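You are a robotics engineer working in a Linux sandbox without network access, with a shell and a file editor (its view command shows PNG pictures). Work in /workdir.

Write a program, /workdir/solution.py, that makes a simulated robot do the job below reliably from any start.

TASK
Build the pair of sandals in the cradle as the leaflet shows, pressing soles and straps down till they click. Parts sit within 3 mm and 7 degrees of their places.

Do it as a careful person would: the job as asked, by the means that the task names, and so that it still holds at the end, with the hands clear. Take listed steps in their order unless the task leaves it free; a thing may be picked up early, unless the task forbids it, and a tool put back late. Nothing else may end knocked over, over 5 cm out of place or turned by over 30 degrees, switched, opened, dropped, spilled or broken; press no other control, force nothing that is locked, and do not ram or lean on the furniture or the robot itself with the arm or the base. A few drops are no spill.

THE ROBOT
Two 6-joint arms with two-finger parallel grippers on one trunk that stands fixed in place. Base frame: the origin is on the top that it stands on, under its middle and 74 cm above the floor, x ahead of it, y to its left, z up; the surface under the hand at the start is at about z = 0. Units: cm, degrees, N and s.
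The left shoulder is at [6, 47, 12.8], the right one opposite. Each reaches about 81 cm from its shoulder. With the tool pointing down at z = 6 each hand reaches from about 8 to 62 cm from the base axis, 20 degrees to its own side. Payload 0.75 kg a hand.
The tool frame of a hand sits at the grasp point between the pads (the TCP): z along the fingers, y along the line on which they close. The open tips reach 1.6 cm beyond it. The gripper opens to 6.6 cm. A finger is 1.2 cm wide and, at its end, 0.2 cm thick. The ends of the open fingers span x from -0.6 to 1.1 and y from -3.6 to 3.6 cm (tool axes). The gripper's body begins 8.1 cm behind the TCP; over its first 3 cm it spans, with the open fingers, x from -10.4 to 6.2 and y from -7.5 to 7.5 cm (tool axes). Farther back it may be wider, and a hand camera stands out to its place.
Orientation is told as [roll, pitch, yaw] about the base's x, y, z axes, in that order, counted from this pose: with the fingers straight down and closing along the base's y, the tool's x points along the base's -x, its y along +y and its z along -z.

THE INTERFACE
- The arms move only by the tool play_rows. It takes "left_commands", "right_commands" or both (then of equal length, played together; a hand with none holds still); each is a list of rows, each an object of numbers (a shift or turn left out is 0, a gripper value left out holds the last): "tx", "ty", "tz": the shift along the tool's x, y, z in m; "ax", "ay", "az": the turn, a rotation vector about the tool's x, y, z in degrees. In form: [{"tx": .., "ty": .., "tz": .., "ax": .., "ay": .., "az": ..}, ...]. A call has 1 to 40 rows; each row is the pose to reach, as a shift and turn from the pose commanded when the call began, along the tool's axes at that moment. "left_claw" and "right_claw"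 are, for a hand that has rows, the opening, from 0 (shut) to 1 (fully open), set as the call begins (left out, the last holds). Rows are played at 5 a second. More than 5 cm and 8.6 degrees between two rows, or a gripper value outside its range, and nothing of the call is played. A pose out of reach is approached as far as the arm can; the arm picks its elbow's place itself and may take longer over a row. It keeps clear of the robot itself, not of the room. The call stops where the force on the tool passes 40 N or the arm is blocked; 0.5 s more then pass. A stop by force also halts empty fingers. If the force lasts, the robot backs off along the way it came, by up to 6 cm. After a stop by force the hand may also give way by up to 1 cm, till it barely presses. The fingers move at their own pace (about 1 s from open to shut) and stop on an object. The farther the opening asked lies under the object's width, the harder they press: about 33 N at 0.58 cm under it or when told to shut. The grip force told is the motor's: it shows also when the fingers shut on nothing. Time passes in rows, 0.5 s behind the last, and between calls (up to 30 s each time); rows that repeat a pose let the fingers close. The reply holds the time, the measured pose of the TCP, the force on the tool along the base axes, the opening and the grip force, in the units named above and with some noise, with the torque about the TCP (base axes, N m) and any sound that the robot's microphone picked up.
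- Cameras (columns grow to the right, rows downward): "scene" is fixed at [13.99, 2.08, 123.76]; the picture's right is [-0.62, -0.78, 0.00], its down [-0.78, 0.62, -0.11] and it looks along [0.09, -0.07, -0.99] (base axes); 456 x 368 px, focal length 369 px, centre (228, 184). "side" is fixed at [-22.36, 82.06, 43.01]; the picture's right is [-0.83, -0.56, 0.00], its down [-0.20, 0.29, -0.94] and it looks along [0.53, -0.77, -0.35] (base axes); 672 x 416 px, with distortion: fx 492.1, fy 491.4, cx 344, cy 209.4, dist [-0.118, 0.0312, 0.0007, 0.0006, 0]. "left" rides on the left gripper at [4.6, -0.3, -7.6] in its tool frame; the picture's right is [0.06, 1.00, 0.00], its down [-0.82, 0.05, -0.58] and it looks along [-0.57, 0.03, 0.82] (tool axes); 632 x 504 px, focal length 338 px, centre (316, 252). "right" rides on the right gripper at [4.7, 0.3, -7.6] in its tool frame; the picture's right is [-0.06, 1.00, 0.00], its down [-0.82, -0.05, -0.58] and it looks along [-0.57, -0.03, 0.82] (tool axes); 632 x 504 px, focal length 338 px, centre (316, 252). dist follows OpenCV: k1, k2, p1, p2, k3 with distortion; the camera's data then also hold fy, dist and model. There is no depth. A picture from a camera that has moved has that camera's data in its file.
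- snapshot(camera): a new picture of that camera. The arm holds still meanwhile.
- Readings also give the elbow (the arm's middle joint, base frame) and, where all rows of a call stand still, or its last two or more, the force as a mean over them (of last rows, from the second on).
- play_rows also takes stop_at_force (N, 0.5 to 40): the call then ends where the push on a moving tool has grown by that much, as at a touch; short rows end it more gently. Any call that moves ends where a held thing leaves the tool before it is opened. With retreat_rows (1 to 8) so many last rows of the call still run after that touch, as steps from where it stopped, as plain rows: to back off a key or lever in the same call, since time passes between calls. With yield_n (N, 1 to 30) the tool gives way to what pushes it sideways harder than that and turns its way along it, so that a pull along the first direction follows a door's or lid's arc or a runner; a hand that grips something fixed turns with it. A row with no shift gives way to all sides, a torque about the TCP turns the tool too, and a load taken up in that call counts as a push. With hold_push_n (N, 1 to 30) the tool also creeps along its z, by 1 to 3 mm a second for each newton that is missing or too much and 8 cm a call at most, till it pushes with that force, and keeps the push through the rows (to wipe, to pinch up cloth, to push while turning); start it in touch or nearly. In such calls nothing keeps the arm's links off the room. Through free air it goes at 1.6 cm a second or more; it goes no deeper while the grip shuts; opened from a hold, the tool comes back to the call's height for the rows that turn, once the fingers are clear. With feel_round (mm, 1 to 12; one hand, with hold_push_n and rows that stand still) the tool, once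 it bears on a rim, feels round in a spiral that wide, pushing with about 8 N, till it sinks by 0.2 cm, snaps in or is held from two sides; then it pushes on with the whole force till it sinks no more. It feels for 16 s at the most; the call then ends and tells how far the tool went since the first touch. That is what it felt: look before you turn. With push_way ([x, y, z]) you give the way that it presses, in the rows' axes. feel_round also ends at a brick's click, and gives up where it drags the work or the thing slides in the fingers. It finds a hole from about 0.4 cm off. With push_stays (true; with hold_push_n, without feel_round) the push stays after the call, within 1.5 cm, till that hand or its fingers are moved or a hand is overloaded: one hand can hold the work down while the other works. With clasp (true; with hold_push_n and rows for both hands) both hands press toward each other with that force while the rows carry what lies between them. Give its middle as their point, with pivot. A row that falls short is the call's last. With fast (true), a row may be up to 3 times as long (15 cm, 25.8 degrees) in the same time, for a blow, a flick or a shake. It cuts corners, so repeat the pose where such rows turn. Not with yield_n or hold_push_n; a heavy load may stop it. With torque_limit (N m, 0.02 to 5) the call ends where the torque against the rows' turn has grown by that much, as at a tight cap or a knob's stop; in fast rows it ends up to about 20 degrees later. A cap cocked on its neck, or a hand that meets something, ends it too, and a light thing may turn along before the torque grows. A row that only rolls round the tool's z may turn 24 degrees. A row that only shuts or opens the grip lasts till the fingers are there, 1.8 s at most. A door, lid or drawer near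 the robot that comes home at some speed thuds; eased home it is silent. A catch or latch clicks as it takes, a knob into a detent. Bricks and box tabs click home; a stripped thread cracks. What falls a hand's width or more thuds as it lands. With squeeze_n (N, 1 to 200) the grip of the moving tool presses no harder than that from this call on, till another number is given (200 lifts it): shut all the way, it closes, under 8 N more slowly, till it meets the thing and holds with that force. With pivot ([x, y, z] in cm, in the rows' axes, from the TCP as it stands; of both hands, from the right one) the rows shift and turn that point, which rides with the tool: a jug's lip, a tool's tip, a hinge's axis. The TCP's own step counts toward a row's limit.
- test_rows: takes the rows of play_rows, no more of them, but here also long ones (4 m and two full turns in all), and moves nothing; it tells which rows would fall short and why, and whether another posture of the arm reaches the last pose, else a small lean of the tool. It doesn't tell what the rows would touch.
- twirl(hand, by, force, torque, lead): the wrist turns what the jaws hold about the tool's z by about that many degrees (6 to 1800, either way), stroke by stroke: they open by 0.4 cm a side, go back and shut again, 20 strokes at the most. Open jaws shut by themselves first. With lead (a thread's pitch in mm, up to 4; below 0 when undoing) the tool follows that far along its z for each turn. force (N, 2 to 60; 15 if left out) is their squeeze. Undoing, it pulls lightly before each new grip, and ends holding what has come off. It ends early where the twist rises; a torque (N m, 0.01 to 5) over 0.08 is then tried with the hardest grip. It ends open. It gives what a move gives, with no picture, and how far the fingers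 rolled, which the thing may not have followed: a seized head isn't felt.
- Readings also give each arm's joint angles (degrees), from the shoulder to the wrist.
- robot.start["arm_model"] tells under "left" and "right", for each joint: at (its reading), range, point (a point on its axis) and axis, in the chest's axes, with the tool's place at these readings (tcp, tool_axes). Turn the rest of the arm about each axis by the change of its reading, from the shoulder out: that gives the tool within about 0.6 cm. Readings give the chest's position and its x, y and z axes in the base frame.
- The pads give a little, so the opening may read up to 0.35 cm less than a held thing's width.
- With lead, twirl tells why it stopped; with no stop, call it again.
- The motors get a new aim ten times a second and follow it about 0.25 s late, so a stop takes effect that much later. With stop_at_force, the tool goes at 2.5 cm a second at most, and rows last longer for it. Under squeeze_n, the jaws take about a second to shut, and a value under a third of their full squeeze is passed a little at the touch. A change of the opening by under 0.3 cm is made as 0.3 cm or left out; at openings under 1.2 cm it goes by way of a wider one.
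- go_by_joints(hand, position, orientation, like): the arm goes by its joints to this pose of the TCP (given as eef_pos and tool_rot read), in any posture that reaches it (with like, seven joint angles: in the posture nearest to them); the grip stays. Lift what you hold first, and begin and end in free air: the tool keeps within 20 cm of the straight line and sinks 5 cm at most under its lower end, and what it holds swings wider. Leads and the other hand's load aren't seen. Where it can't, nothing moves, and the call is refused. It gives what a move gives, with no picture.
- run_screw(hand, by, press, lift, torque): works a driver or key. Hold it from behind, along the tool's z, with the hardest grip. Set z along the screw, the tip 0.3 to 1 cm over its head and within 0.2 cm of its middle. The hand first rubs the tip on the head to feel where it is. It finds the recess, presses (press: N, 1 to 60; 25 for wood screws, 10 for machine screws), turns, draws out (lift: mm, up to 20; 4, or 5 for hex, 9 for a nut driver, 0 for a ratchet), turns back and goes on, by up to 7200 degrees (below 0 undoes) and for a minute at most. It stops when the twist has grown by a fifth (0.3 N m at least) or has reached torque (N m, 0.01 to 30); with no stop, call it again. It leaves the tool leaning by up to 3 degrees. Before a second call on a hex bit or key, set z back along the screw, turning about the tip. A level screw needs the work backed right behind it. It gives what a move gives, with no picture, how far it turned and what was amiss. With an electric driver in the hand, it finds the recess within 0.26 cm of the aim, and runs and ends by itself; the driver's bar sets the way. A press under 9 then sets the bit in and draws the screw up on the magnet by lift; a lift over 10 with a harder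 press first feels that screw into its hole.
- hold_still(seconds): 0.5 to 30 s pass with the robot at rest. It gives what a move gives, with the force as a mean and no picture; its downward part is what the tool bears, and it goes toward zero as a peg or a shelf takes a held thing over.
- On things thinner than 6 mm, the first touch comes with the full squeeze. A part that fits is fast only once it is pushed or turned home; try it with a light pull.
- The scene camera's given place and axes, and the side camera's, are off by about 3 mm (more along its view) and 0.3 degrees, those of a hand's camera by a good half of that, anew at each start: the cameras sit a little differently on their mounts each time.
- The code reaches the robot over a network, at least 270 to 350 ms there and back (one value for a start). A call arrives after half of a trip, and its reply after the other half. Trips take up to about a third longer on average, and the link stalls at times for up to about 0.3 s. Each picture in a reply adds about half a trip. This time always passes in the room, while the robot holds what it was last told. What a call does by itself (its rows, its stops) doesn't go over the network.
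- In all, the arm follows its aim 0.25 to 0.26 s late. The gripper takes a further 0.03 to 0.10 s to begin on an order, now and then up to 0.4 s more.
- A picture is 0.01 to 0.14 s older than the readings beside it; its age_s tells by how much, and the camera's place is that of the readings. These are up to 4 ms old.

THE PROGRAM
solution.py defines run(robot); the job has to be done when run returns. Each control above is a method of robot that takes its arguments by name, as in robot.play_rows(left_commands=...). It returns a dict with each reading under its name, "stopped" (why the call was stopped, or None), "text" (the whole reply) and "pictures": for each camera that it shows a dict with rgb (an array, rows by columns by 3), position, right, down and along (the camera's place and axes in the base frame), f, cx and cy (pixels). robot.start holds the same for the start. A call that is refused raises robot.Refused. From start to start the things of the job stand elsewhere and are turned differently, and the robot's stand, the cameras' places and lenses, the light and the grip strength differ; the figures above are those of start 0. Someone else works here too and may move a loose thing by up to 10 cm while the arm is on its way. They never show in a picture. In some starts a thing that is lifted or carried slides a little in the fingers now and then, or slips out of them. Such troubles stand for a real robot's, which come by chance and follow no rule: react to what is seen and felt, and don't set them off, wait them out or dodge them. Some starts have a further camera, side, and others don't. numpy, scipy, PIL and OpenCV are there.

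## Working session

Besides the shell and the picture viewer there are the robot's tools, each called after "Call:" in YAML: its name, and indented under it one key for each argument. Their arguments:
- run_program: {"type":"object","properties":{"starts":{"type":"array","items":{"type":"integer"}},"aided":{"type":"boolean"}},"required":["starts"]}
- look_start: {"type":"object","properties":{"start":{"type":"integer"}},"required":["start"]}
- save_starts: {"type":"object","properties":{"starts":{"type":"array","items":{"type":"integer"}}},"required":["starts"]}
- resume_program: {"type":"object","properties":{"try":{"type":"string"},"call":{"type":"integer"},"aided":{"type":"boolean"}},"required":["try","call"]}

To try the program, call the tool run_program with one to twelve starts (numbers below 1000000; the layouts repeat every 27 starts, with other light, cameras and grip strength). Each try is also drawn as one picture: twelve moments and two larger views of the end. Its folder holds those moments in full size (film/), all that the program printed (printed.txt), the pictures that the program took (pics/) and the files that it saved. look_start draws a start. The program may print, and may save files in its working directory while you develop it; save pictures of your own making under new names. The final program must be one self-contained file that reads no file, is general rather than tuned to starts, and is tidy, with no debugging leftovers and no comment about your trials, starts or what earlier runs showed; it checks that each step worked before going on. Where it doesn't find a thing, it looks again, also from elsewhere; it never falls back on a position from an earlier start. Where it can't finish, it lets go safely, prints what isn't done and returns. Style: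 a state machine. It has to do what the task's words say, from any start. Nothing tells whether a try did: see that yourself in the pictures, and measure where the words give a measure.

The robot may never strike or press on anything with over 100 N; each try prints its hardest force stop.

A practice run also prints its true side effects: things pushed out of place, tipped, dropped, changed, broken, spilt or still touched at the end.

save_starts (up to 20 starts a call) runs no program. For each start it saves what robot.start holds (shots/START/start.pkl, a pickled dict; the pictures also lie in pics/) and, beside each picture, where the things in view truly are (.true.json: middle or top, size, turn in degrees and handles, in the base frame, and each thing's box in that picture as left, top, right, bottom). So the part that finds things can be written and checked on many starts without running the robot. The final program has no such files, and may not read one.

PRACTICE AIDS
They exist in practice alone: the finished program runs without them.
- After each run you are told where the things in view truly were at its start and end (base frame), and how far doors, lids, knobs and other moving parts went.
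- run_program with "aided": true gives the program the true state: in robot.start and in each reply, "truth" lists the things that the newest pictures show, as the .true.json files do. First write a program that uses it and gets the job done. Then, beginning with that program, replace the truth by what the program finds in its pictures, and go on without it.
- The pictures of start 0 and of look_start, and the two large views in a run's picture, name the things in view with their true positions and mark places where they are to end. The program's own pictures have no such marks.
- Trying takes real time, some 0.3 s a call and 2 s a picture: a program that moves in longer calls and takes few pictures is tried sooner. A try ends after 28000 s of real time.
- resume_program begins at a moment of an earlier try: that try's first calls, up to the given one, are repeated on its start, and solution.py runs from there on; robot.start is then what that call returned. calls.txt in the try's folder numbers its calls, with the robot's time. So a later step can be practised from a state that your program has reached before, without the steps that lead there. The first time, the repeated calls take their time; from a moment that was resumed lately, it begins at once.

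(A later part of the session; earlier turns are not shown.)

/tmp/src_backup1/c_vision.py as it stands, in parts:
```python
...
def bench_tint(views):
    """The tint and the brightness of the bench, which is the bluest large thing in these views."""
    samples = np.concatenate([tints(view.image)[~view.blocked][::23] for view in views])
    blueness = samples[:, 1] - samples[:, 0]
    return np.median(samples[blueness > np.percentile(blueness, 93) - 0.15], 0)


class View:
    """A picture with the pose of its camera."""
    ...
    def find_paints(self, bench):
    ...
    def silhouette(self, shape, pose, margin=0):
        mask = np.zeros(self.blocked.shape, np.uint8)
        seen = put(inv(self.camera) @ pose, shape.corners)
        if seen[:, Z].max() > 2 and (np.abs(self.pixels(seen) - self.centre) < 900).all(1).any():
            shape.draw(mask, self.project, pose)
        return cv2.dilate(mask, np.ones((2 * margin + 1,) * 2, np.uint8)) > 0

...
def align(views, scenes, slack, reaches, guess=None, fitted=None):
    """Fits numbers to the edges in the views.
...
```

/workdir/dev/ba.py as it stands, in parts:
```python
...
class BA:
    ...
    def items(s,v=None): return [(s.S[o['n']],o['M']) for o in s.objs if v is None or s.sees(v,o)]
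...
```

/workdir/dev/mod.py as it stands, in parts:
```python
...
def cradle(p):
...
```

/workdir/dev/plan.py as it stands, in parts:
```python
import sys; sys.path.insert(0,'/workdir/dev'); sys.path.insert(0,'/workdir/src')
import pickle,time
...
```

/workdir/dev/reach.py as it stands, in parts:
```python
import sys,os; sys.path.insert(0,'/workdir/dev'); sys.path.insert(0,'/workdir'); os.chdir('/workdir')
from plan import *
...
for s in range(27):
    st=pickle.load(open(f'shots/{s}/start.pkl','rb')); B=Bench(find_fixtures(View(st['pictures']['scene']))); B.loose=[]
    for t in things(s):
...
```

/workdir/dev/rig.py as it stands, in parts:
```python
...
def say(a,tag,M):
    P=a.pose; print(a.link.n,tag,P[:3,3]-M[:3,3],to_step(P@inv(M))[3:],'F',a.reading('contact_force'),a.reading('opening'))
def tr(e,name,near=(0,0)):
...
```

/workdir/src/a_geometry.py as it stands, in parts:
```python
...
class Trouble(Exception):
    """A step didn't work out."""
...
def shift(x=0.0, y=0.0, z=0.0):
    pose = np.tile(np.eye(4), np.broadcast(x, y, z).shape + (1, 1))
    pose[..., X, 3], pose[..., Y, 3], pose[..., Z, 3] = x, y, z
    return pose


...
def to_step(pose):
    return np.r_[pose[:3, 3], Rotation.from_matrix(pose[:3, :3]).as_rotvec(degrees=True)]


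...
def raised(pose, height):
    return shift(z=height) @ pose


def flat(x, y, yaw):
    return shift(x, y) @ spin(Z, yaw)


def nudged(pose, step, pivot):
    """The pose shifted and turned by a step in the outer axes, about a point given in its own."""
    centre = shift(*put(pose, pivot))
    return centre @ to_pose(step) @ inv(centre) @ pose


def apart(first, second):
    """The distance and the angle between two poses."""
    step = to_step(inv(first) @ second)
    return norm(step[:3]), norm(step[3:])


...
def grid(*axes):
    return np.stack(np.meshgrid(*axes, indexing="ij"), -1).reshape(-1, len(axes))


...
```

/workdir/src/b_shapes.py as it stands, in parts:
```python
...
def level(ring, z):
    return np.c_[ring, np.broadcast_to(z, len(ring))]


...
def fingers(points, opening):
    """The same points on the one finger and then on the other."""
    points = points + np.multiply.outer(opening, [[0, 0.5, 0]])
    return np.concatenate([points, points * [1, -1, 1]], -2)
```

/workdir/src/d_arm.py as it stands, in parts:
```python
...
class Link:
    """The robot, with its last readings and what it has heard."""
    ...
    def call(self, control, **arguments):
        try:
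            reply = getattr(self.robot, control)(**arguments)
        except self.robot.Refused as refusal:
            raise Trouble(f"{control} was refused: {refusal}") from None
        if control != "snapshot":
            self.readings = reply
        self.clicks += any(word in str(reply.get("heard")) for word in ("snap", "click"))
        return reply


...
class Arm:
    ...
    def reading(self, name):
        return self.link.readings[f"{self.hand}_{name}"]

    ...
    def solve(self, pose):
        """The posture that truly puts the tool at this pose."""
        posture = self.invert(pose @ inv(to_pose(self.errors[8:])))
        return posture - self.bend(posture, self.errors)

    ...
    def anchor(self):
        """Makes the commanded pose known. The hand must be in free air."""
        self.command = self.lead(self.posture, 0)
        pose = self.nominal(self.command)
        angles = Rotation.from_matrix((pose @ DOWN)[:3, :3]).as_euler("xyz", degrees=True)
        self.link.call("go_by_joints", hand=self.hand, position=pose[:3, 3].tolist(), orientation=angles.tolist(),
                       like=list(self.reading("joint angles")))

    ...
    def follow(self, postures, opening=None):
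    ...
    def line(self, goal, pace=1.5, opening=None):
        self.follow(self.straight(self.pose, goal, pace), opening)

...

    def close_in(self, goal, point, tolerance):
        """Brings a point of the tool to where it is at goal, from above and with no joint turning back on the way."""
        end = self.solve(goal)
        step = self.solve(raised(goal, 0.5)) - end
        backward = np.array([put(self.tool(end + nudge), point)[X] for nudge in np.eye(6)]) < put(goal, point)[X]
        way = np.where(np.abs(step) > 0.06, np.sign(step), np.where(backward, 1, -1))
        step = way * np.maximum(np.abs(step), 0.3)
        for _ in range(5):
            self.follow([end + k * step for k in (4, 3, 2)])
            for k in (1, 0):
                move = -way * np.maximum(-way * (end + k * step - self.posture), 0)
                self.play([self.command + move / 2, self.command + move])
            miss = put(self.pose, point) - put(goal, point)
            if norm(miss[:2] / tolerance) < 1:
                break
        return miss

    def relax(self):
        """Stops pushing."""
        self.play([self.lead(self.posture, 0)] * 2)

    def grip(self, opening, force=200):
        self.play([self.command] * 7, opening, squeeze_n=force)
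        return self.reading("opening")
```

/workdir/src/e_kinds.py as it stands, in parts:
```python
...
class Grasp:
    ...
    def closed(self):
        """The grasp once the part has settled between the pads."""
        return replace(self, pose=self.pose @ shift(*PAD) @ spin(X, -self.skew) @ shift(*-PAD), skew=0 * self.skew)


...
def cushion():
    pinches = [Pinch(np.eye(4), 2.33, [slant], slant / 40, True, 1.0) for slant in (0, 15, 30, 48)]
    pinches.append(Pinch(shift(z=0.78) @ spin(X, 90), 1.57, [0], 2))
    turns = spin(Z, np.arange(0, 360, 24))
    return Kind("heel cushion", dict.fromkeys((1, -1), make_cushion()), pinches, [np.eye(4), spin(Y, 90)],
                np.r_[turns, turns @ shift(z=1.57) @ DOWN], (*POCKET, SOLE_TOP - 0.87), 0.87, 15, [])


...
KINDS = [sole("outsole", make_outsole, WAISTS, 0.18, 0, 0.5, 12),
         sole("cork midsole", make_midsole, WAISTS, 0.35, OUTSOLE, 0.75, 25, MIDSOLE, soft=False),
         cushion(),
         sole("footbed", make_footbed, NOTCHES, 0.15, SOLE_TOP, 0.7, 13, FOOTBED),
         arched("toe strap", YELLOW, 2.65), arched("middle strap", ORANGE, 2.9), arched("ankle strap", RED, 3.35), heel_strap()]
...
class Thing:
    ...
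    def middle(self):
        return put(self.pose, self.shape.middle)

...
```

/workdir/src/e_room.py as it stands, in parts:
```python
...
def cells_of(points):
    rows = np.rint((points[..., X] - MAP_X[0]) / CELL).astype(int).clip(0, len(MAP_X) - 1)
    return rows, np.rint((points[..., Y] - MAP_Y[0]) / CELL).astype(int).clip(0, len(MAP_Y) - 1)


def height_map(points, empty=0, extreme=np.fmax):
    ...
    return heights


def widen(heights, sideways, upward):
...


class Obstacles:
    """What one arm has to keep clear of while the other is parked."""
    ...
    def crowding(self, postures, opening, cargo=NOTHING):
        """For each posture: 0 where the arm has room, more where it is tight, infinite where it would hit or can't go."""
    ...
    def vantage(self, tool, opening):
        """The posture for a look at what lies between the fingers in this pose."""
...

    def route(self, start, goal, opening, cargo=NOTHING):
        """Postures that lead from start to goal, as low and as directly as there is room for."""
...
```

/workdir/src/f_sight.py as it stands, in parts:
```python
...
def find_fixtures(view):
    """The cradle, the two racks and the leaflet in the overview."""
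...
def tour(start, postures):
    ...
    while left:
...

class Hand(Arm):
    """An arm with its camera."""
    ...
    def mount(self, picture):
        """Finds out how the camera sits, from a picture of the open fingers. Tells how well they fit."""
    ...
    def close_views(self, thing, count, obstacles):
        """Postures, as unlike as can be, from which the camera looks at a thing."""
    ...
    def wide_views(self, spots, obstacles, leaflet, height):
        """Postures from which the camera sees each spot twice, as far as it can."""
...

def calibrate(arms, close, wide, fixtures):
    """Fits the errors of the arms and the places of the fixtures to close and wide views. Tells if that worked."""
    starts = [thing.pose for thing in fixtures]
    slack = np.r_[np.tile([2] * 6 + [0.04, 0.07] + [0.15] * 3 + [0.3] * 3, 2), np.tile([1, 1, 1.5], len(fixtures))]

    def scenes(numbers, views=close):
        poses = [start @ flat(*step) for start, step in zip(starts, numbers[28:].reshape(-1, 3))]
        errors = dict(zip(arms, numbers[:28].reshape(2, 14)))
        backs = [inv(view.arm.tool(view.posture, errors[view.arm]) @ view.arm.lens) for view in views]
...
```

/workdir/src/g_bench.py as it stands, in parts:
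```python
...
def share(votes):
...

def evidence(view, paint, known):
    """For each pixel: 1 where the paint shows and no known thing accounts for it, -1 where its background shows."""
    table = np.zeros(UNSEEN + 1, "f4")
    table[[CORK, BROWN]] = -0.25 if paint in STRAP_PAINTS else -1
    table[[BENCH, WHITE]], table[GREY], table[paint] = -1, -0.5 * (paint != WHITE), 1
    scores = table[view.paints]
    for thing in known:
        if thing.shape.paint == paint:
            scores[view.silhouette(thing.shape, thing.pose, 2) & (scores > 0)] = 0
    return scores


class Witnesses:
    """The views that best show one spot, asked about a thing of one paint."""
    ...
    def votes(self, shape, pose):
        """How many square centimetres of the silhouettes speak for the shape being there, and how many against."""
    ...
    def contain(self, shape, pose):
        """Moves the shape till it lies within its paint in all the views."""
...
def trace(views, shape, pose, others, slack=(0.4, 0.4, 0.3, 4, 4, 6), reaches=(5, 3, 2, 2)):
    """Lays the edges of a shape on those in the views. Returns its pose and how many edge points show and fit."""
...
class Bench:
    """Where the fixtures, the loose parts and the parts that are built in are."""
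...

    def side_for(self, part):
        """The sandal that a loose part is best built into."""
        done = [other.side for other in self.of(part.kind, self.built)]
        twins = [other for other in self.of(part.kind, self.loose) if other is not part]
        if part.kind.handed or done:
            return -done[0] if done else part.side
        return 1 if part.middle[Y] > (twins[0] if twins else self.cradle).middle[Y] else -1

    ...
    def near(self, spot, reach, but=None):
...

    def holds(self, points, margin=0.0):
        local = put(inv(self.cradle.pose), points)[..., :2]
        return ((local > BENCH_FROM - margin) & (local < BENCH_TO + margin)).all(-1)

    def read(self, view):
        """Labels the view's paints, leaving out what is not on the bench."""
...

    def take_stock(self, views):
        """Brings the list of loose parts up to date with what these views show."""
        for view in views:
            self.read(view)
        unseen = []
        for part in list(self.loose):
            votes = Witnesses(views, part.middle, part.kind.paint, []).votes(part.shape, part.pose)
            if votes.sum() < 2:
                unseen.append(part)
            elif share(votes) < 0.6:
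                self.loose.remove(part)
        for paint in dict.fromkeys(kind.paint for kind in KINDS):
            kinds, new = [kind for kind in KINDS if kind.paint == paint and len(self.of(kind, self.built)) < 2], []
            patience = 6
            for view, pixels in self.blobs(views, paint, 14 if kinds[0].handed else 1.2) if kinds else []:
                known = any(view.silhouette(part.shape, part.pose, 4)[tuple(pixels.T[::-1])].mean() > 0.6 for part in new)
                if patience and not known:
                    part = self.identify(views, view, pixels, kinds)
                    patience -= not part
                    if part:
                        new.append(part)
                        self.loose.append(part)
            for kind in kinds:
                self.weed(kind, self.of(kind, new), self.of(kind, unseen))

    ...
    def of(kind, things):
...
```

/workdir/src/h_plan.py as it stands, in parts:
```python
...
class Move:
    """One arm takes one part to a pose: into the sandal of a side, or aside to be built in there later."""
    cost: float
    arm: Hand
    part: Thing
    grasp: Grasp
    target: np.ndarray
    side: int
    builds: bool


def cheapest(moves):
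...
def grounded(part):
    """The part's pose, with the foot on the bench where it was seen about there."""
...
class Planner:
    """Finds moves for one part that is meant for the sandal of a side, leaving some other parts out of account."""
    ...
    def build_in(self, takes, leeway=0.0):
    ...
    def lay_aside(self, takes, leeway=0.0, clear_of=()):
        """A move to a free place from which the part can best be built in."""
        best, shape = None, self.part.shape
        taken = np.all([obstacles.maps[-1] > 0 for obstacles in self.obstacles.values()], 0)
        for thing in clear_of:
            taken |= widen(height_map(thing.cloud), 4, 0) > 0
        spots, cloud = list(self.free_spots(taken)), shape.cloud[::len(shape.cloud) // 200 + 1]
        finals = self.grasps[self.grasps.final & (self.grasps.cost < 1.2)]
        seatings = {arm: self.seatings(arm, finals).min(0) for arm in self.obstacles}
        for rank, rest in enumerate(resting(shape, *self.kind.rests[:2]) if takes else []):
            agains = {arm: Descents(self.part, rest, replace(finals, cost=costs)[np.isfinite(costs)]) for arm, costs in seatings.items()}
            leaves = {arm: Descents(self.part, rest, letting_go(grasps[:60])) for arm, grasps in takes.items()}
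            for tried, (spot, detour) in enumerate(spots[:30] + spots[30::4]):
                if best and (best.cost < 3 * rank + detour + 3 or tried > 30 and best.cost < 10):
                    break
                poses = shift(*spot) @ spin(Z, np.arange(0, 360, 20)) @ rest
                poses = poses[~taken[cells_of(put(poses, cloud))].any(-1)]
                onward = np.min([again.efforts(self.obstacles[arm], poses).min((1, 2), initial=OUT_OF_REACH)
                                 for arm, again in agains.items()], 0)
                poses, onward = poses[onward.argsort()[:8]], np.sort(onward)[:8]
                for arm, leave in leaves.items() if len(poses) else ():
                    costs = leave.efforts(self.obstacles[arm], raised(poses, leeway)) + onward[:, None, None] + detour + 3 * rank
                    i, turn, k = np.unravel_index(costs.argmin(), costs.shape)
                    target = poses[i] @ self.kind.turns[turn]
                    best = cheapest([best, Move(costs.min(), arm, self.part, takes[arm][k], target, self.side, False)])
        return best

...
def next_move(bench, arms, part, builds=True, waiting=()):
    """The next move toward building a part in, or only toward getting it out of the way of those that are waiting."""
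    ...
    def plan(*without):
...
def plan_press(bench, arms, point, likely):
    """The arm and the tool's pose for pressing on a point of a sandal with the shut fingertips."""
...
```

```bash
cd /workdir && python3 - <<'E'
def sub(path, old, new, count=1):
    s=open(path).read(); assert old in s, (path, old); open(path,'w').write(s.replace(old,new,count))
sub('src/e_kinds.py','slant / 40, True, 1.0) for slant in (0, 15, 30, 48)]','slant / 50, True, 1.0) for slant in (0, 15, 30, 48)]')
E
time python3 dev/plan.py [16]
cat >> src/g_bench.py <<'E'

    def confirm(self, part, views):
        """Brings a loose part's pose up to date from close views. Tells if it is still about where it was."""
        for view in views:
            self.read(view)
        others = self.near(part.middle, 14, part)
        witnesses = Witnesses(views, part.middle, part.kind.paint, others)
        for attempt in range(2 if witnesses.views else 0):
            start = witnesses.contain(part.shape, part.pose) if attempt else part.pose
            lean = 4 if part.kind.paint in STRAP_PAINTS else 0.7
            pose, counts = trace(views, part.shape, start, others, (0.4, 0.4, 0.1, lean, lean, 6), (12, 8, 5, 3, 2))
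            if well_fitted(counts) and share(witnesses.votes(part.shape, pose)) > 0.85:
                part.pose = pose
                return True
        return False

    def register(self, view, hiding):
        """Fits the cradle and the sandals to a view. Returns the motion from where they are to where this arm finds them."""
        back, pivot = inv(view.camera), view.camera[:3, 3] + 14 * view.camera[:3, Z]
        fixed = [self.cradle, *(rack for rack in self.racks if norm(rack.middle - pivot) < 30)]

        def unpack(numbers):
            moves = {side: sandal @ flat(*step) @ inv(sandal) for (side, sandal), step in zip(self.sandals.items(), numbers[6:].reshape(2, 3))}
            return nudged(np.eye(4), numbers[:6], pivot), moves

        def scenes(numbers):
            error, moves = unpack(numbers)
            return [[*((thing.shape, back @ error @ thing.pose) for thing in fixed),
                     *((part.shape, back @ error @ moves[part.side] @ part.pose) for part in self.built),
                     *((thing.shape, back @ thing.pose) for thing in hiding)]]

        slack = [0.15, 0.15, 0.1, 0.25, 0.25, 0.25] + [0.05, 0.05, 0.3] * 2
        numbers, counts = align([view], scenes, slack, (9, 5, 3, 2), fitted=len(fixed) + len(self.built))
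        if not well_fitted(counts[0], 0.45):
            raise Trouble("the cradle doesn't look as it should")
        error, moves = unpack(numbers)
        for part in self.built:
            part.pose = moves[part.side] @ part.pose
        self.sandals = {side: moves[side] @ sandal for side, sandal in self.sandals.items()}
        return error

    def in_place(self, part, side, slack=0.0):
        """Whether a part is where it belongs, or only waits to be pressed home."""
        corners = put(inv(self.goal(part.kind, side) @ part.kind.turns) @ part.pose, part.shape.corners)
        offsets = np.abs(corners - part.shape.corners - [0, 0, 0.12]) - slack
        round_part = len(part.kind.turns) > 2
        return (offsets < [0.3 + 0.25 * round_part, 0.3 + 0.25 * round_part, 0.33]).all((1, 2)).any()


def fit_held(view, part, hold, width, others=()):
    """The pose in the tool's axes of the part between the fingers; None if it isn't there."""
    back, shape = inv(view.arm.lens), part.shape
    tool = view.camera @ back
    squash = min((view.arm.reading("opening") + 0.15) / width, 1) if part.kind.soft else 1
    view.find_paints(view.arm.tint)
    scores = evidence(view, part.kind.paint, []) * ~view.blocked

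    def moved(start, numbers):
        return nudged(start, numbers[:6], put(inv(start), PAD))

    def squashed(pose, more=0):
        return pose @ np.diag([1, squash + more, 1, 1])

    def cover(pose):
        return scores[view.silhouette(shape, tool @ squashed(pose))]

    def slid():
        steps = grid(np.linspace(-1.6, 1.6, 5), [0], [-0.5, 0.3, 1.1], [0], np.arange(-48, 49, 8), [0])
        poses = [moved(hold, step) for step in steps]
        return sorted(poses, key=lambda pose: -cover(pose).sum())[:3]

    def fit(start):
        def scenes(numbers):
            return [[(shape, back @ squashed(moved(start, numbers), numbers[6])),
                     *((other.shape, inv(view.camera) @ other.pose) for other in others)]]

        slack = [0.4, 0.08, 0.3, 2, 8, 2, 0.05 if part.kind.soft else 1e-4]
        numbers, counts = align([view], scenes, slack, (16, 10, 6, 3, 2), fitted=1)
        pose = moved(start, numbers)
        return counts[0, 1] / (counts[0, 0] + 10) * (cover(pose).sum() > 0.6 * np.abs(cover(pose)).sum()), pose

    quality, pose = fit(hold)
    if quality < 0.65:
        quality, pose = max([(quality, pose), *map(fit, slid())], key=lambda found: found[0])
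    return pose if quality > 0.45 else None
E
python3 - <<'E'
import os; os.chdir('/workdir')
def sub(path, old, new, count=1):
    s=open(path).read(); assert old in s, (path, old); open(path,'w').write(s.replace(old,new,count))
sub('src/g_bench.py','''def evidence(''','''def well_fitted(counts, least=0.5):
    return counts[1] > least * (counts[0] + 10)


def evidence(''')
sub('src/g_bench.py','''    def side_for(self''','''    def spots(self, around=None, radius=np.inf):
        """Points of the bench on which a part could lie."""
        spots = put(self.cradle.pose, level(grid(*(np.arange(low + 1, high, 3.0) for low, high in zip(BENCH_FROM, BENCH_TO))), 0))
        spots = spots[(widen(self.room, 1, 0)[cells_of(spots)] == 0) & (spots[:, X] > -4)]
        return spots if around is None else spots[norm(spots[:, None, :2] - np.array(around)[:, :2], axis=2).min(1) < radius]

    def side_for(self''')
E
cat > src/i_job.py <<'E'
from h_plan import *
# ----------------------------------------------------------- the state machine

MOST_TROUBLES, MOST_MOVES = 30, 70


class Job:
    """Each state does one step and returns the next state."""

    def __init__(self, robot):
        self.link = Link(robot)
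        self.arms = [Hand(self.link, "left"), Hand(self.link, "right")]
        self.arm = None  # the one that is out of its parking place
        self.bench, self.calibrated = None, False
        self.move, self.hold = None, None  # the move under way, and its part's pose in the tool's axes while it is held
        self.views, self.suspects = [], []  # the looks at a part before it is taken; places where something is amiss
        self.seated = None  # the tool's pose with the held part in its place
        self.troubles, self.moves, self.surveys, self.attempts, self.clicks = [], 0, 0, 0, 0

    def run(self):
        state = self.set_up
        while state:
            try:
                state = state()
            except Trouble as trouble:
                self.troubles.append(str(trouble))
                if len(self.troubles) > MOST_TROUBLES + 3:
                    break
                state = self.recover if len(self.troubles) < MOST_TROUBLES else self.finish
        self.report()

    def report(self):
        built = [(part.kind, part.side) for part in self.bench.built] if self.bench else []
        missing = [f"{name} {kind.name}" for kind in KINDS for side, name in ((1, "left"), (-1, "right")) if (kind, side) not in built]
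        print(f"Not done: {', '.join(missing)}. Last trouble: {self.troubles[-1]}." if missing else "Both sandals are built.")

    # ---- moving about

    @property
    def clicked(self):
        return self.link.clicks > self.clicks

    def cargo(self):
        if self.hold is None:
            return NOTHING
        cloud = self.move.part.shape.cloud
        return put(self.hold, cloud[::len(cloud) // 250 + 1])

    def obstacles(self, arm, floor=0):
        if not self.calibrated:
            return Obstacles(arm, self.bench.room, [], 5, 3)
        return self.bench.obstacles(arm, floor=floor)

    def travel(self, arm, posture, opening=None, floor=0):
        """Takes an arm round the obstacles to a posture, after parking the other."""
        if self.arm not in (arm, None):
            self.park()
        self.arm = arm
        widest = max(arm.reading("opening"), opening or 0)
        arm.follow(self.obstacles(arm, floor).route(arm.posture, posture, widest, self.cargo()), opening)

    def rise(self, least, floor=0):
        """Lifts the hand straight up till it is clear, as far as the arm reaches."""
        arm = self.arm
        poses = raised(arm.pose, np.arange(1, 11.0))
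        postures = arm.solve(poses)
        costs = self.obstacles(arm, floor).crowding(postures, arm.reading("opening"), self.cargo()).clip(0, 9)
        costs += 0.1 * np.arange(10) + 3 * (least - np.arange(1, 11)).clip(0)
        reached = np.cumprod(((postures > LOWEST) & (postures < HIGHEST)).all(1)) > 0
        if reached.any():
            arm.line(poses[costs[reached].argmin()], 0.8)

    def park(self):
        self.travel(self.arm, PARK, 6.6)
        self.arm = None

    def look_from(self, arm, postures):
        views = []
        for posture in tour(arm.posture, postures):
            self.travel(arm, posture, 6.6, 6)
            views.append(arm.look())
        return views

    def look_over(self, spots, height):
        """Views of the spots, each taken by the arm on its side."""
        views = []
        for arm in sorted(self.arms, key=lambda arm: arm is not self.arm):
            own = spots[(spots[:, Y] - self.bench.cradle.middle[Y]) * arm.side > 0]
            views += self.look_from(arm, arm.wide_views(own, self.obstacles(arm, 6), self.bench.leaflet, height))
        return views

    # ---- getting to know the bench

    def set_up(self):
        for arm in self.arms:
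            fit = arm.mount(self.link.robot.start["pictures"][arm.hand])
            arm.anchor()
            arm.follow([PARK], 6.6)
            if fit < 0.6:
                arm.mount(self.link.call("snapshot", camera=arm.hand)["pictures"][arm.hand])
        return self.find_cradle

    def find_cradle(self):
        for swing in (0, 25, -15):
            for arm in self.arms:
                arm.follow([PARK + [swing * max(arm.side, 0), -abs(swing), 0, 0, 0, 0]])
            try:
                self.bench = Bench(find_fixtures(View(self.link.call("snapshot", camera="scene")["pictures"]["scene"])))
                return self.calibrate
            except Trouble as trouble:
                self.troubles.append(str(trouble))
        return self.finish

    def calibrate(self):
        """Looks at the fixtures and over the whole bench, and learns from that where the hands truly are."""
        bench, close, wide, more = self.bench, [], [], len(self.troubles)
        for arm, rack in zip(self.arms, bench.racks):
            obstacles, spots = self.obstacles(arm), bench.spots()
            close += self.look_from(arm, [*arm.close_views(bench.cradle, 6 + more, obstacles), *arm.close_views(rack, 3 + more, obstacles)])
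            views = self.look_over(spots[(spots[:, Y] - bench.cradle.middle[Y]) * arm.side > 0], 24)
            arm.tint = bench_tint(views)
            wide += views
        if not calibrate(self.arms, close, wide, [bench.cradle, *bench.racks]):
            raise Trouble("the hands' pictures of the cradle don't agree")
        self.bench, self.calibrated = Bench([bench.cradle, *bench.racks, bench.leaflet]), True
        self.bench.take_stock(close + wide)
        return self.choose

    def search(self):
        """Looks round the places where something is amiss or, with none, over the whole bench."""
        spots = self.bench.spots(self.suspects, 14) if self.suspects else self.bench.spots()
        self.surveys += not self.suspects
        self.suspects = []
        if self.arm:
            self.rise(2, 6)
        self.bench.take_stock(self.look_over(spots, (24, 17, 21)[(self.surveys + len(self.troubles)) % 3]))
        return self.choose

    def choose(self):
        """Picks the next move, in the order of the leaflet."""
        bench = self.bench
        kind = next((kind for kind in KINDS if len(bench.of(kind, bench.built)) < 2), None)
        if kind is None:
            return self.finish
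        parts = sorted(bench.of(kind, bench.loose), key=lambda part: -bench.side_for(part) * (self.arm.side if self.arm else 1))
        for part in parts:
            for side in (1, -1):
                if bench.in_place(part, side) and (side == part.side or not kind.handed):
                    self.move = Move(0, self.arm, part, None, part.pose, side, True)
                    return self.press
        self.move, self.moves = next(filter(None, (next_move(bench, self.arms, part) for part in parts)), None), self.moves + 1
        if self.move and self.moves <= MOST_MOVES:
            return self.approach
        self.troubles.append(f"no hand gets the {kind.name} built in" if parts else f"a {kind.name} isn't to be found")
        if self.surveys > 3 or self.moves > MOST_MOVES:
            return self.finish
        for part in parts:
            bench.loose.remove(part)
        return self.search

    # ---- taking a part

    def pick_pose(self):
        return grounded(self.move.part) @ self.move.grasp.pose

    def see_part(self):
        """Looks at the part that is to be taken. Returns the state to go on with if it isn't where it was."""
        part, before = self.move.part, self.pick_pose()
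        self.views.append(self.arm.look())
        if not self.bench.confirm(part, self.views):
            self.bench.loose.remove(part)
            self.suspects.append(part.middle)
            return self.search
        distance, angle = apart(before, self.pick_pose())
        return self.choose if distance > 0.8 or angle > 8 else None

    def approach(self):
        arm, opening = self.move.arm, self.move.grasp.opening
        self.travel(arm, self.obstacles(arm).vantage(self.pick_pose(), opening), opening)
        self.views = []
        return self.see_part() or self.take

    def take(self):
        arm, grasp = self.arm, self.move.grasp
        room = (grasp.opening - grasp.width) / 2
        for _ in range(2):
            arm.close_in(raised(self.pick_pose(), POISE), PAD, 0.1)
            self.views = self.views[:1]
            if instead := self.see_part():
                self.rise(2)
                return instead
            miss = put(arm.pose, PAD) - put(self.pick_pose(), PAD)
            if norm(miss[:2]) < 0.25 * room + 0.03:
                break
        arm.sink(miss[Z])
        opening = arm.grip(0, self.move.part.kind.squeeze)
        if not 0.65 * grasp.width - 0.5 < opening < grasp.width + 0.6:
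            raise Trouble(f"the fingers didn't close on the {self.move.part.kind.name}")
        self.bench.loose.remove(self.move.part)
        self.hold, self.attempts, self.clicks = inv(grasp.closed.pose), 0, self.link.clicks
        self.rise(3)
        return self.weigh_up

    def see_held(self, view, others=()):
        part = self.move.part
        hold = fit_held(view, part, self.hold, self.move.grasp.width, others)
        part.pose = self.arm.pose @ (self.hold if hold is None else hold)
        if hold is None:
            self.hold = None
            self.suspects.append(part.middle)
            raise Trouble(f"the {part.kind.name} isn't in the fingers")
        self.hold = hold

    def weigh_up(self):
        """Sees how the part sits in the fingers, and decides where it can go from that hold."""
        move = self.move
        self.see_held(self.arm.look())
        takes = {self.arm: replace(move.grasp, pose=inv(self.hold), cost=0, skew=0)[None]}
        planner = Planner(self.bench, self.arms, move.part, move.side)
        self.attempts += 1
        onward = planner.build_in(takes, 0.25) if move.builds and self.attempts < 6 else None
        onward = onward or planner.lay_aside(takes, 0.25, move.clear_of)
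        if onward is None:
            raise Trouble(f"there is no place to put the {move.part.kind.name}")
        self.move = onward
        return self.carry

    def carry(self):
        move, arm = self.move, self.arm
        self.travel(arm, arm.solve(raised(move.target @ inv(self.hold), HOVER)))
        return self.aim if move.builds else self.set_down

    def slid(self):
        """Whether the part sits otherwise in the fingers than the move was planned for."""
        distance, angle = apart(self.move.grasp.pose @ shift(*PAD), inv(self.hold) @ shift(*PAD))
        return distance > 0.35 or angle > 5

    def let_go(self):
        self.arm.relax()
        self.arm.grip(self.move.grasp.release)
        self.hold = None
        self.rise(3)

    def set_down(self):
        move, arm = self.move, self.arm
        self.see_held(arm.look())
        if self.slid():
            return self.weigh_up
        tool = move.target @ inv(self.hold)
        arm.sink(1 + arm.close_in(raised(tool, 1), PAD, 0.3)[Z])
        move.part.pose, move.part.moves = move.target, move.part.moves + 1
        self.bench.loose.append(move.part)
        self.let_go()
        return self.choose

    # ---- building it in

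    def aim(self):
        """Brings the part to just above its place, as the hand's camera sees the two."""
        move, arm, kind = self.move, self.arm, self.move.part.kind
        for attempt in range(5):
            view = arm.look()
            self.see_held(view)
            if self.slid():
                self.rise(1)
                return self.weigh_up
            error = self.bench.register(view, [move.part, *self.bench.loose_near(move.target)])
            goal = self.bench.goal(kind, move.side)
            turn = min(kind.turns, key=lambda turn: apart(goal @ turn, move.target)[1])
            self.seated = error @ goal @ turn @ inv(self.hold)
            feet = put(self.hold, put(inv(turn), grid([-6, 6] if kind.handed else [0], [0], [0])))
            miss = put(arm.pose, feet) - put(self.seated, feet)
            if attempt and norm(miss[:, :2], axis=1).max() < 0.06 + 0.02 * attempt + 0.06 * kind.handed:
                break
            arm.close_in(raised(self.seated, kind.entry + 0.35), feet.mean(0), 0.04)
        return self.insert

    def proud(self):
        """How far the held part would still be above its place if it hadn't slid in the fingers."""
        foot = self.hold[:3, 3]
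        return (put(self.arm.pose, foot) - put(self.seated, foot))[Z]

    def insert(self):
        kind, height = self.move.part.kind, self.proud()
        for lower in (kind.entry - 0.7, 0.05) if kind.entry > 1 else (-0.05,):
            self.arm.sink(height - lower)
            height = lower
            if self.proud() > height + 0.5 and not self.clicked:
                self.rise(3)
                return self.weigh_up
        return self.push if kind.paint in STRAP_PAINTS else self.release

    def press_down(self, deepest, pace):
        """Pushes till the part clicks, the robot stops, or the hand has gone deeper than the part can."""
        floor = self.arm.pose[Z, 3] - deepest
        try:
            for step in [0.6] * 6 if pace < 0.5 else [1.5, 3.5]:
                if self.clicked or self.arm.pose[Z, 3] < floor:
                    break
                self.arm.sink(step, pace)
        except Stopped:
            pass
        self.arm.relax()

    def push(self):
        self.arm.grip(0)
        self.press_down(0.9, 0.3)
        if not self.clicked:
            self.see_held(self.arm.look(), self.bench.built)
            if not self.bench.in_place(self.move.part, self.move.side, 0.15):
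                self.rise(3)
                return self.weigh_up
        return self.release

    def release(self):
        part = self.move.part
        part.pose = self.bench.goal(part.kind, self.move.side)
        self.bench.loose.append(part)
        self.let_go()
        return self.tick_off if self.clicked else self.inspect

    def inspect(self):
        """Checks by sight that the part lies in its place."""
        part = self.move.part
        view = self.arm.look()
        view.camera = inv(self.bench.register(view, self.bench.loose_near(part.pose))) @ view.camera
        pose, counts = trace([view], part.shape, part.pose, self.bench.near(part.middle, 14, part), (0.2, 0.2, 0.3, 3, 3, 2), (12, 8, 5, 3, 2))
        part.pose = pose
        if well_fitted(counts) and self.bench.in_place(part, self.move.side):
            return self.press
        self.bench.loose.remove(part)
        self.suspects.append(part.middle)
        raise Trouble(f"the {part.kind.name} doesn't lie in its place")

    def press(self):
        """Presses a part that lies in its place with the shut fingertips till it clicks."""
        kind, side = self.move.part.kind, self.move.side
        for pace, (x, y, z) in itertools.product((0.3, 0.8), kind.presses):
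            if self.clicked:
                break
            arm, tool = plan_press(self.bench, self.arms, self.bench.goal(kind, side) @ shift(x, y * side, z + 0.15), self.arm)
            self.travel(arm, arm.solve(raised(tool, HOVER)), 0)
            arm.sink(0.7 + arm.close_in(raised(tool, 0.7), TIP, 0.12)[Z])
            self.press_down(0.9, pace)
            self.rise(2)
        if self.clicked or not kind.presses:
            return self.tick_off
        self.move = replace(self.move, cost=np.inf)
        raise Trouble(f"the {kind.name} doesn't click")

    def tick_off(self):
        part, side = self.move.part, self.move.side
        self.bench.loose.remove(part)
        part.side, part.pose = side, self.bench.goal(part.kind, side)
        self.bench.built.append(part)
        self.clicks = self.link.clicks
        return self.choose

    # ---- when something goes wrong, and the end

    def recover(self):
        """Gets the hand clear, and finds out what became of the part."""
        arm = self.arm
        if self.bench is None:
            return self.set_up
        if arm:
            arm.relax()
            if self.hold is None:
                self.suspects.append(arm.pose[:3, 3])
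                arm.grip(min(arm.reading("opening") + 1.5, 6.6))
            self.rise(2)
            arm.anchor()
        if not self.calibrated:
            self.suspects = []
            return self.calibrate
        return self.search if self.hold is None else self.weigh_up

    def finish(self):
        """Lets go of what is still held, near the bench, and parks the arm."""
        if self.hold is not None:
            points = put(self.arm.pose, np.r_[self.cargo(), fingers(FINGERTIP, self.arm.reading("opening"))])
            below = height_map(np.concatenate([thing.cloud for thing in self.bench.things]))[cells_of(points)]
            self.arm.sink((points[:, Z] - below).min())
            self.let_go()
        if self.arm:
            self.park()


def run(robot):
    Job(robot).run()
E
python3 - <<'E'
import os; os.chdir('/workdir')
def sub(path, old, new, count=1):
    s=open(path).read(); assert old in s, (path, old); open(path,'w').write(s.replace(old,new,count))
sub('src/h_plan.py','''    builds: bool
''','''    builds: bool
    clear_of: tuple = ()  # the parts that it makes way for
''')
sub('src/h_plan.py','target, self.side, False)])','target, self.side, False, clear_of)])')
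sub('src/g_bench.py','''    def holds(self''','''    def loose_near(self, pose):
        return [part for part in self.loose if norm(part.middle - pose[:3, 3]) < 20]

    def holds(self''')
E
cat > dev/devrun.py <<'E'
"""Runs the job with a log of states and fits (log.txt) and a record of all replies (rec.pkl)."""
import sys,pickle,time,traceback,os; sys.path[:0]=['/workdir/src']
import i_job,g_bench,d_arm,h_plan,c_vision
from i_job import *
np.set_printoptions(precision=2,suppress=True,linewidth=220)
STATES='set_up find_cradle calibrate search choose approach take weigh_up carry set_down aim insert push release inspect press tick_off recover finish'.split()
class G: job=None; n=0; rec=[]; looks=[]; truth=None; f=None; t0=time.time(); last=None; stop=None
def log(*a): print(*a,file=G.f,flush=True)
def fm(v,p=2): return '['+' '.join(f'{x:.{p}f}' for x in np.ravel(v))+']'
def tinfo(t): return (KINDS.index(t.kind),t.side,t.pose.copy())
def truth_near(part,spot):
    c=[t for t in G.truth or [] if t['name'].endswith(part.kind.name)]
    if not c: return ''
    t=min(c,key=lambda t:norm(t['centre']-spot)); return f"truth d={fm(spot-t['centre'])} yaw {t['yaw']} tilt {t['tilt']}"
def wrap(o,name,fn):
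    old=getattr(o,name); setattr(o,name,lambda *a,**k: fn(old,*a,**k))
def call(old,s,c,**k):
    before={a.hand:None if a.command is None else a.command.copy() for a in G.job.arms}
    r=old(s,c,**k); G.n+=1
    G.rec.append(dict(n=G.n,c=c,k=k,before=before,r={x:({m:{u:w for u,w in p.items() if u!='rgb'} for m,p in v.items()} if x=='pictures' else v) for x,v in r.items() if x!='text'}))
    if r.get('truth'): G.truth=r['truth']
    if r.get('heard'): log('    heard',G.n,r['heard'])
    if r.get('stopped'): log('    STOPPED',G.n,r['stopped'])
    return r
def look(old,a):
    v=old(a); j=G.job; v.n=G.n; b=j.bench; m=j.move
    G.looks.append(dict(n=G.n,state=G.last,hand=a.hand,opening=a.reading('opening'),errors=a.errors,lens=a.lens,told=a.told,tint=a.tint,posture=v.posture,
        fixtures=[t.pose for t in (b.cradle,*b.racks,b.leaflet)],loose=[tinfo(t) for t in b.loose],built=[tinfo(t) for t in b.built],sandals=dict(b.sandals),
        part=m and tinfo(m.part),side=m and m.side,grasp=m and m.grasp and vars(m.grasp),target=m and m.target,hold=j.hold,truth=G.truth))
    return v
def alg(old,*a,**k):
    r=old(*a,**k); G.counts=r[1].sum(0); G.numbers=r[0]; return r
def confirm(old,b,part,views):
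    p=part.pose; r=old(b,part,views); log(f'    confirm {G.n} {r} moved',fm(part.middle-put(p,part.shape.middle)),f'{apart(p,part.pose)[1]:.1f}',getattr(G,'counts',''),truth_near(part,part.middle)); return r
def held(old,view,part,hold,*a):
    r=old(view,part,hold,*a)
    if r is None: log('    held',G.n,'NONE',G.counts,view.arm.reading('opening'))
    else: log('    held',G.n,fm(to_step(shift(*-PAD)@r@inv(hold)@shift(*PAD))),G.counts,f'sq {G.numbers[6]:.3f} op',view.arm.reading('opening'),truth_near(part,put(view.arm.pose@r,part.shape.middle)))
    return r
def register(old,b,view,h):
    try: return old(b,view,h)
    finally: log('    register',G.n,fm(G.numbers),G.counts)
def close_in(old,a,goal,*k):
    n=G.n; r=old(a,goal,*k); log('    close_in',G.n-n,fm(r),'rot',fm(to_step(a.pose@inv(goal))[3:],1)); return r
def sink(old,a,d,*k):
    p=a.pose
    try: return old(a,d,*k)
    finally: log(f'    sink {G.n} {d:.2f} went',fm(put(a.pose,PAD)-put(p,PAD)),'F',a.reading('contact_force'),f'proud {G.job.proud():.2f}' if G.last in('insert','push') else '')
def stock(old,b,views):
    r=old(b,views); log('    stock',len(views),'views:',len(b.loose),'loose',len(b.built),'built;','; '.join(f'{t.kind.name} {fm(t.middle,1)} t{np.degrees(np.arccos(t.pose[2,2])):.0f}' for t in b.loose)); return r
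def desc(m):
    g=m.grasp; q0,q1=m.arm.solve(np.array([m.part.pose@g.pose,m.target@g.pose])); z=g.pose[:3,2]
    return f"{m.part.kind.name} {m.side} at {fm(m.part.middle,0)} c{m.cost:.1f} {m.arm.hand} w{g.width:.1f}+{g.opening-g.width:.1f} b{np.degrees(np.arctan2(z[0],-z[2])):.0f} q {fm(q0,0)} > {fm(q1,0)} {'' if m.builds else 'ASIDE '+fm(put(m.target,m.part.shape.middle),0)}"
def state(name):
    def f(old,j):
        G.last=name
        if name not in('carry','release','tick_off','choose'): log(f'  {name} @{G.n} {time.time()-G.t0:.0f}s')
        if name=='approach' or name=='carry' and not j.move.builds: log('MOVE' if name=='approach' else '    to',desc(j.move))
        if name=='tick_off': log('DONE',j.move.part.kind.name,j.move.side,'@',G.n)
        if G.stop and G.stop(j,name): return None
        try: return old(j)
        except Trouble as t: log('TROUBLE',G.n,name,t); raise
        finally:
            if name in('calibrate','tick_off'): save()
    return f
def save(): pickle.dump(dict(rec=G.rec,looks=G.looks),open('rec.pkl','wb'))
def install():
    wrap(Link,'call',call); wrap(Hand,'look',look); wrap(Bench,'confirm',confirm); wrap(i_job,'fit_held',held); wrap(Bench,'register',register)
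    wrap(g_bench,'align',alg); wrap(Arm,'close_in',close_in); wrap(Arm,'sink',sink); wrap(Bench,'take_stock',stock)
    for n in STATES:
        if hasattr(Job,n): wrap(Job,n,state(n))
def run(robot):
    G.f=open('log.txt','w'); install(); G.job=j=Job(robot)
    try: j.run()
    except BaseException: log(traceback.format_exc()); raise
    finally: save(); print('calls',G.n,'moves',j.moves,'troubles',len(j.troubles),f'{time.time()-G.t0:.0f}s')
E
cat > solution.py <<'E'
import sys; sys.path.insert(0,'/workdir/dev')
import devrun
from devrun import run
devrun.G.stop=lambda j,name: len(j.troubles)>3
E
python3 -c "import solution"
```

```text
start 16
   heel cus 1 at 19,48,1 c13.4 l w1.6+0.8 b90 q -27,4,145,19,71,-163 > -50,12,125,-21,69,-26 ASIDE 16,24,1 17.3
   heel str-1 at 27,-43,1 c1.2 r w4.3+1.8 b-60 q 1,-6,136,8,61,-8 > 57,8,119,-18,59,-54 ASIDE 28,-24,1 0.4
   ankle st 1 at 36,29,2 c1.3 l w4.6+1.8 b54 q -42,32,92,18,88,28 > -46,3,143,-61,41,-55 ASIDE 16,18,1 0.3
   toe stra 1 at 29,42,1 c4.1 l w5.5+1.1 b120 q -10,16,118,-1,76,1 > -54,13,123,31,62,48 ASIDE 31,30,1 0.2
   toe stra-1 at 42,-52,1 c4.4 r w5.5+1.1 b90 q -6,12,117,-2,49,-146 > 9,2,131,-2,45,69 ASIDE 34,-42,1 0.2
   middle s-1 at 52,-35,1 c4.4 r w5.3+1.3 b90 q 15,31,85,-2,62,-4 > 19,-2,136,-2,44,-41 ASIDE 31,-39,1 0.2
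   ankle st-1 at 63,-33,1 c3.2 r w0.3+1.8 b104 q 10,48,55,6,62,149 > 20,42,67,-17,66,-99 ASIDE 61,-33,1 0.2
  moves 23 20
real	0m21.191s
user	0m20.585s
sys	0m0.457s
```

Call:
run_program:
  starts: [1]
  aided: true

```text
start 1: the program ran to its end; ended at 2470 s after 1066 calls; force stops 2, the hardest at 48 N; side effects: none; picture: runs/019_start1/film.png
truly, at the start (base frame, cm): left outsole middle [28.9, 14.8, 0.8], turned -5.0 degrees; heel cushion middle [50.4, 35.3, 0.8], turned -11.0 degrees; right outsole middle [29.1, -20.4, 0.8], turned -2.0 degrees; left cork midsole middle [25.6, 24.6, 0.9], turned 3.0 degrees; left footbed middle [26.3, 36.8, 0.4], turned -4.0 degrees; heel strap middle [53.5, 27.5, 0.9], turned -123.0 degrees; ankle strap middle [60.2, 34.9, 0.8], turned 133.0 degrees; middle strap middle [45.5, 5.0, 0.8], turned 48.0 degrees; toe strap middle [29.5, 50.6, 0.8], turned 64.0 degrees; right cork midsole middle [30.7, -30.7, 0.9], turned 0.0 degrees; right footbed middle [24.6, -41.3, 0.4], turned -12.0 degrees; heel strap middle [45.0, -59.2, 0.9], turned 161.0 degrees; ankle strap middle [25.7, -39.5, 1.6], turned 77.0 degrees; middle strap middle [59.3, -37.7, 0.8], turned -137.0 degrees; toe strap middle [23.9, -52.4, 0.8], turned 8.0 degrees; sandal leaflet middle [62.4, -0.2, 13.3], turned -90.0 degrees
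truly, at the end (base frame, cm): left outsole middle [32.2, 2.5, 2.0], turned 0.0 degrees; heel cushion middle [26.0, 2.6, 3.4], turned -74.0 degrees; right outsole middle [32.3, -8.6, 2.0], turned 0.0 degrees; heel cushion middle [26.0, -8.6, 3.4], turned -85.0 degrees; left cork midsole middle [32.2, 2.5, 3.0], turned 0.0 degrees; left footbed middle [32.2, 2.5, 3.9], turned 0.0 degrees; heel strap middle [53.5, 27.5, 0.9], turned -123.0 degrees; ankle strap middle [60.2, 34.9, 0.8], turned 133.0 degrees; middle strap middle [45.5, 5.0, 0.8], turned 48.0 degrees; toe strap middle [37.4, 2.4, 4.7], turned 179.0 degrees; right cork midsole middle [32.3, -8.6, 3.0], turned 0.0 degrees; right footbed middle [32.3, -8.6, 3.9], turned 0.0 degrees; heel strap middle [45.0, -59.2, 0.9], turned 161.0 degrees; ankle strap middle [28.2, -24.0, 0.8], turned -46.0 degrees; middle strap middle [59.3, -37.7, 0.8], turned -137.0 degrees; toe strap middle [37.4, -8.4, 4.7], turned -179.0 degrees
Not done: left toe strap, right toe strap, left middle strap, right middle strap, left ankle strap, right ankle strap, left heel strap, right heel strap. Last trouble: the toe strap doesn't click.
calls 1066 moves 57 troubles 4 1965s
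```

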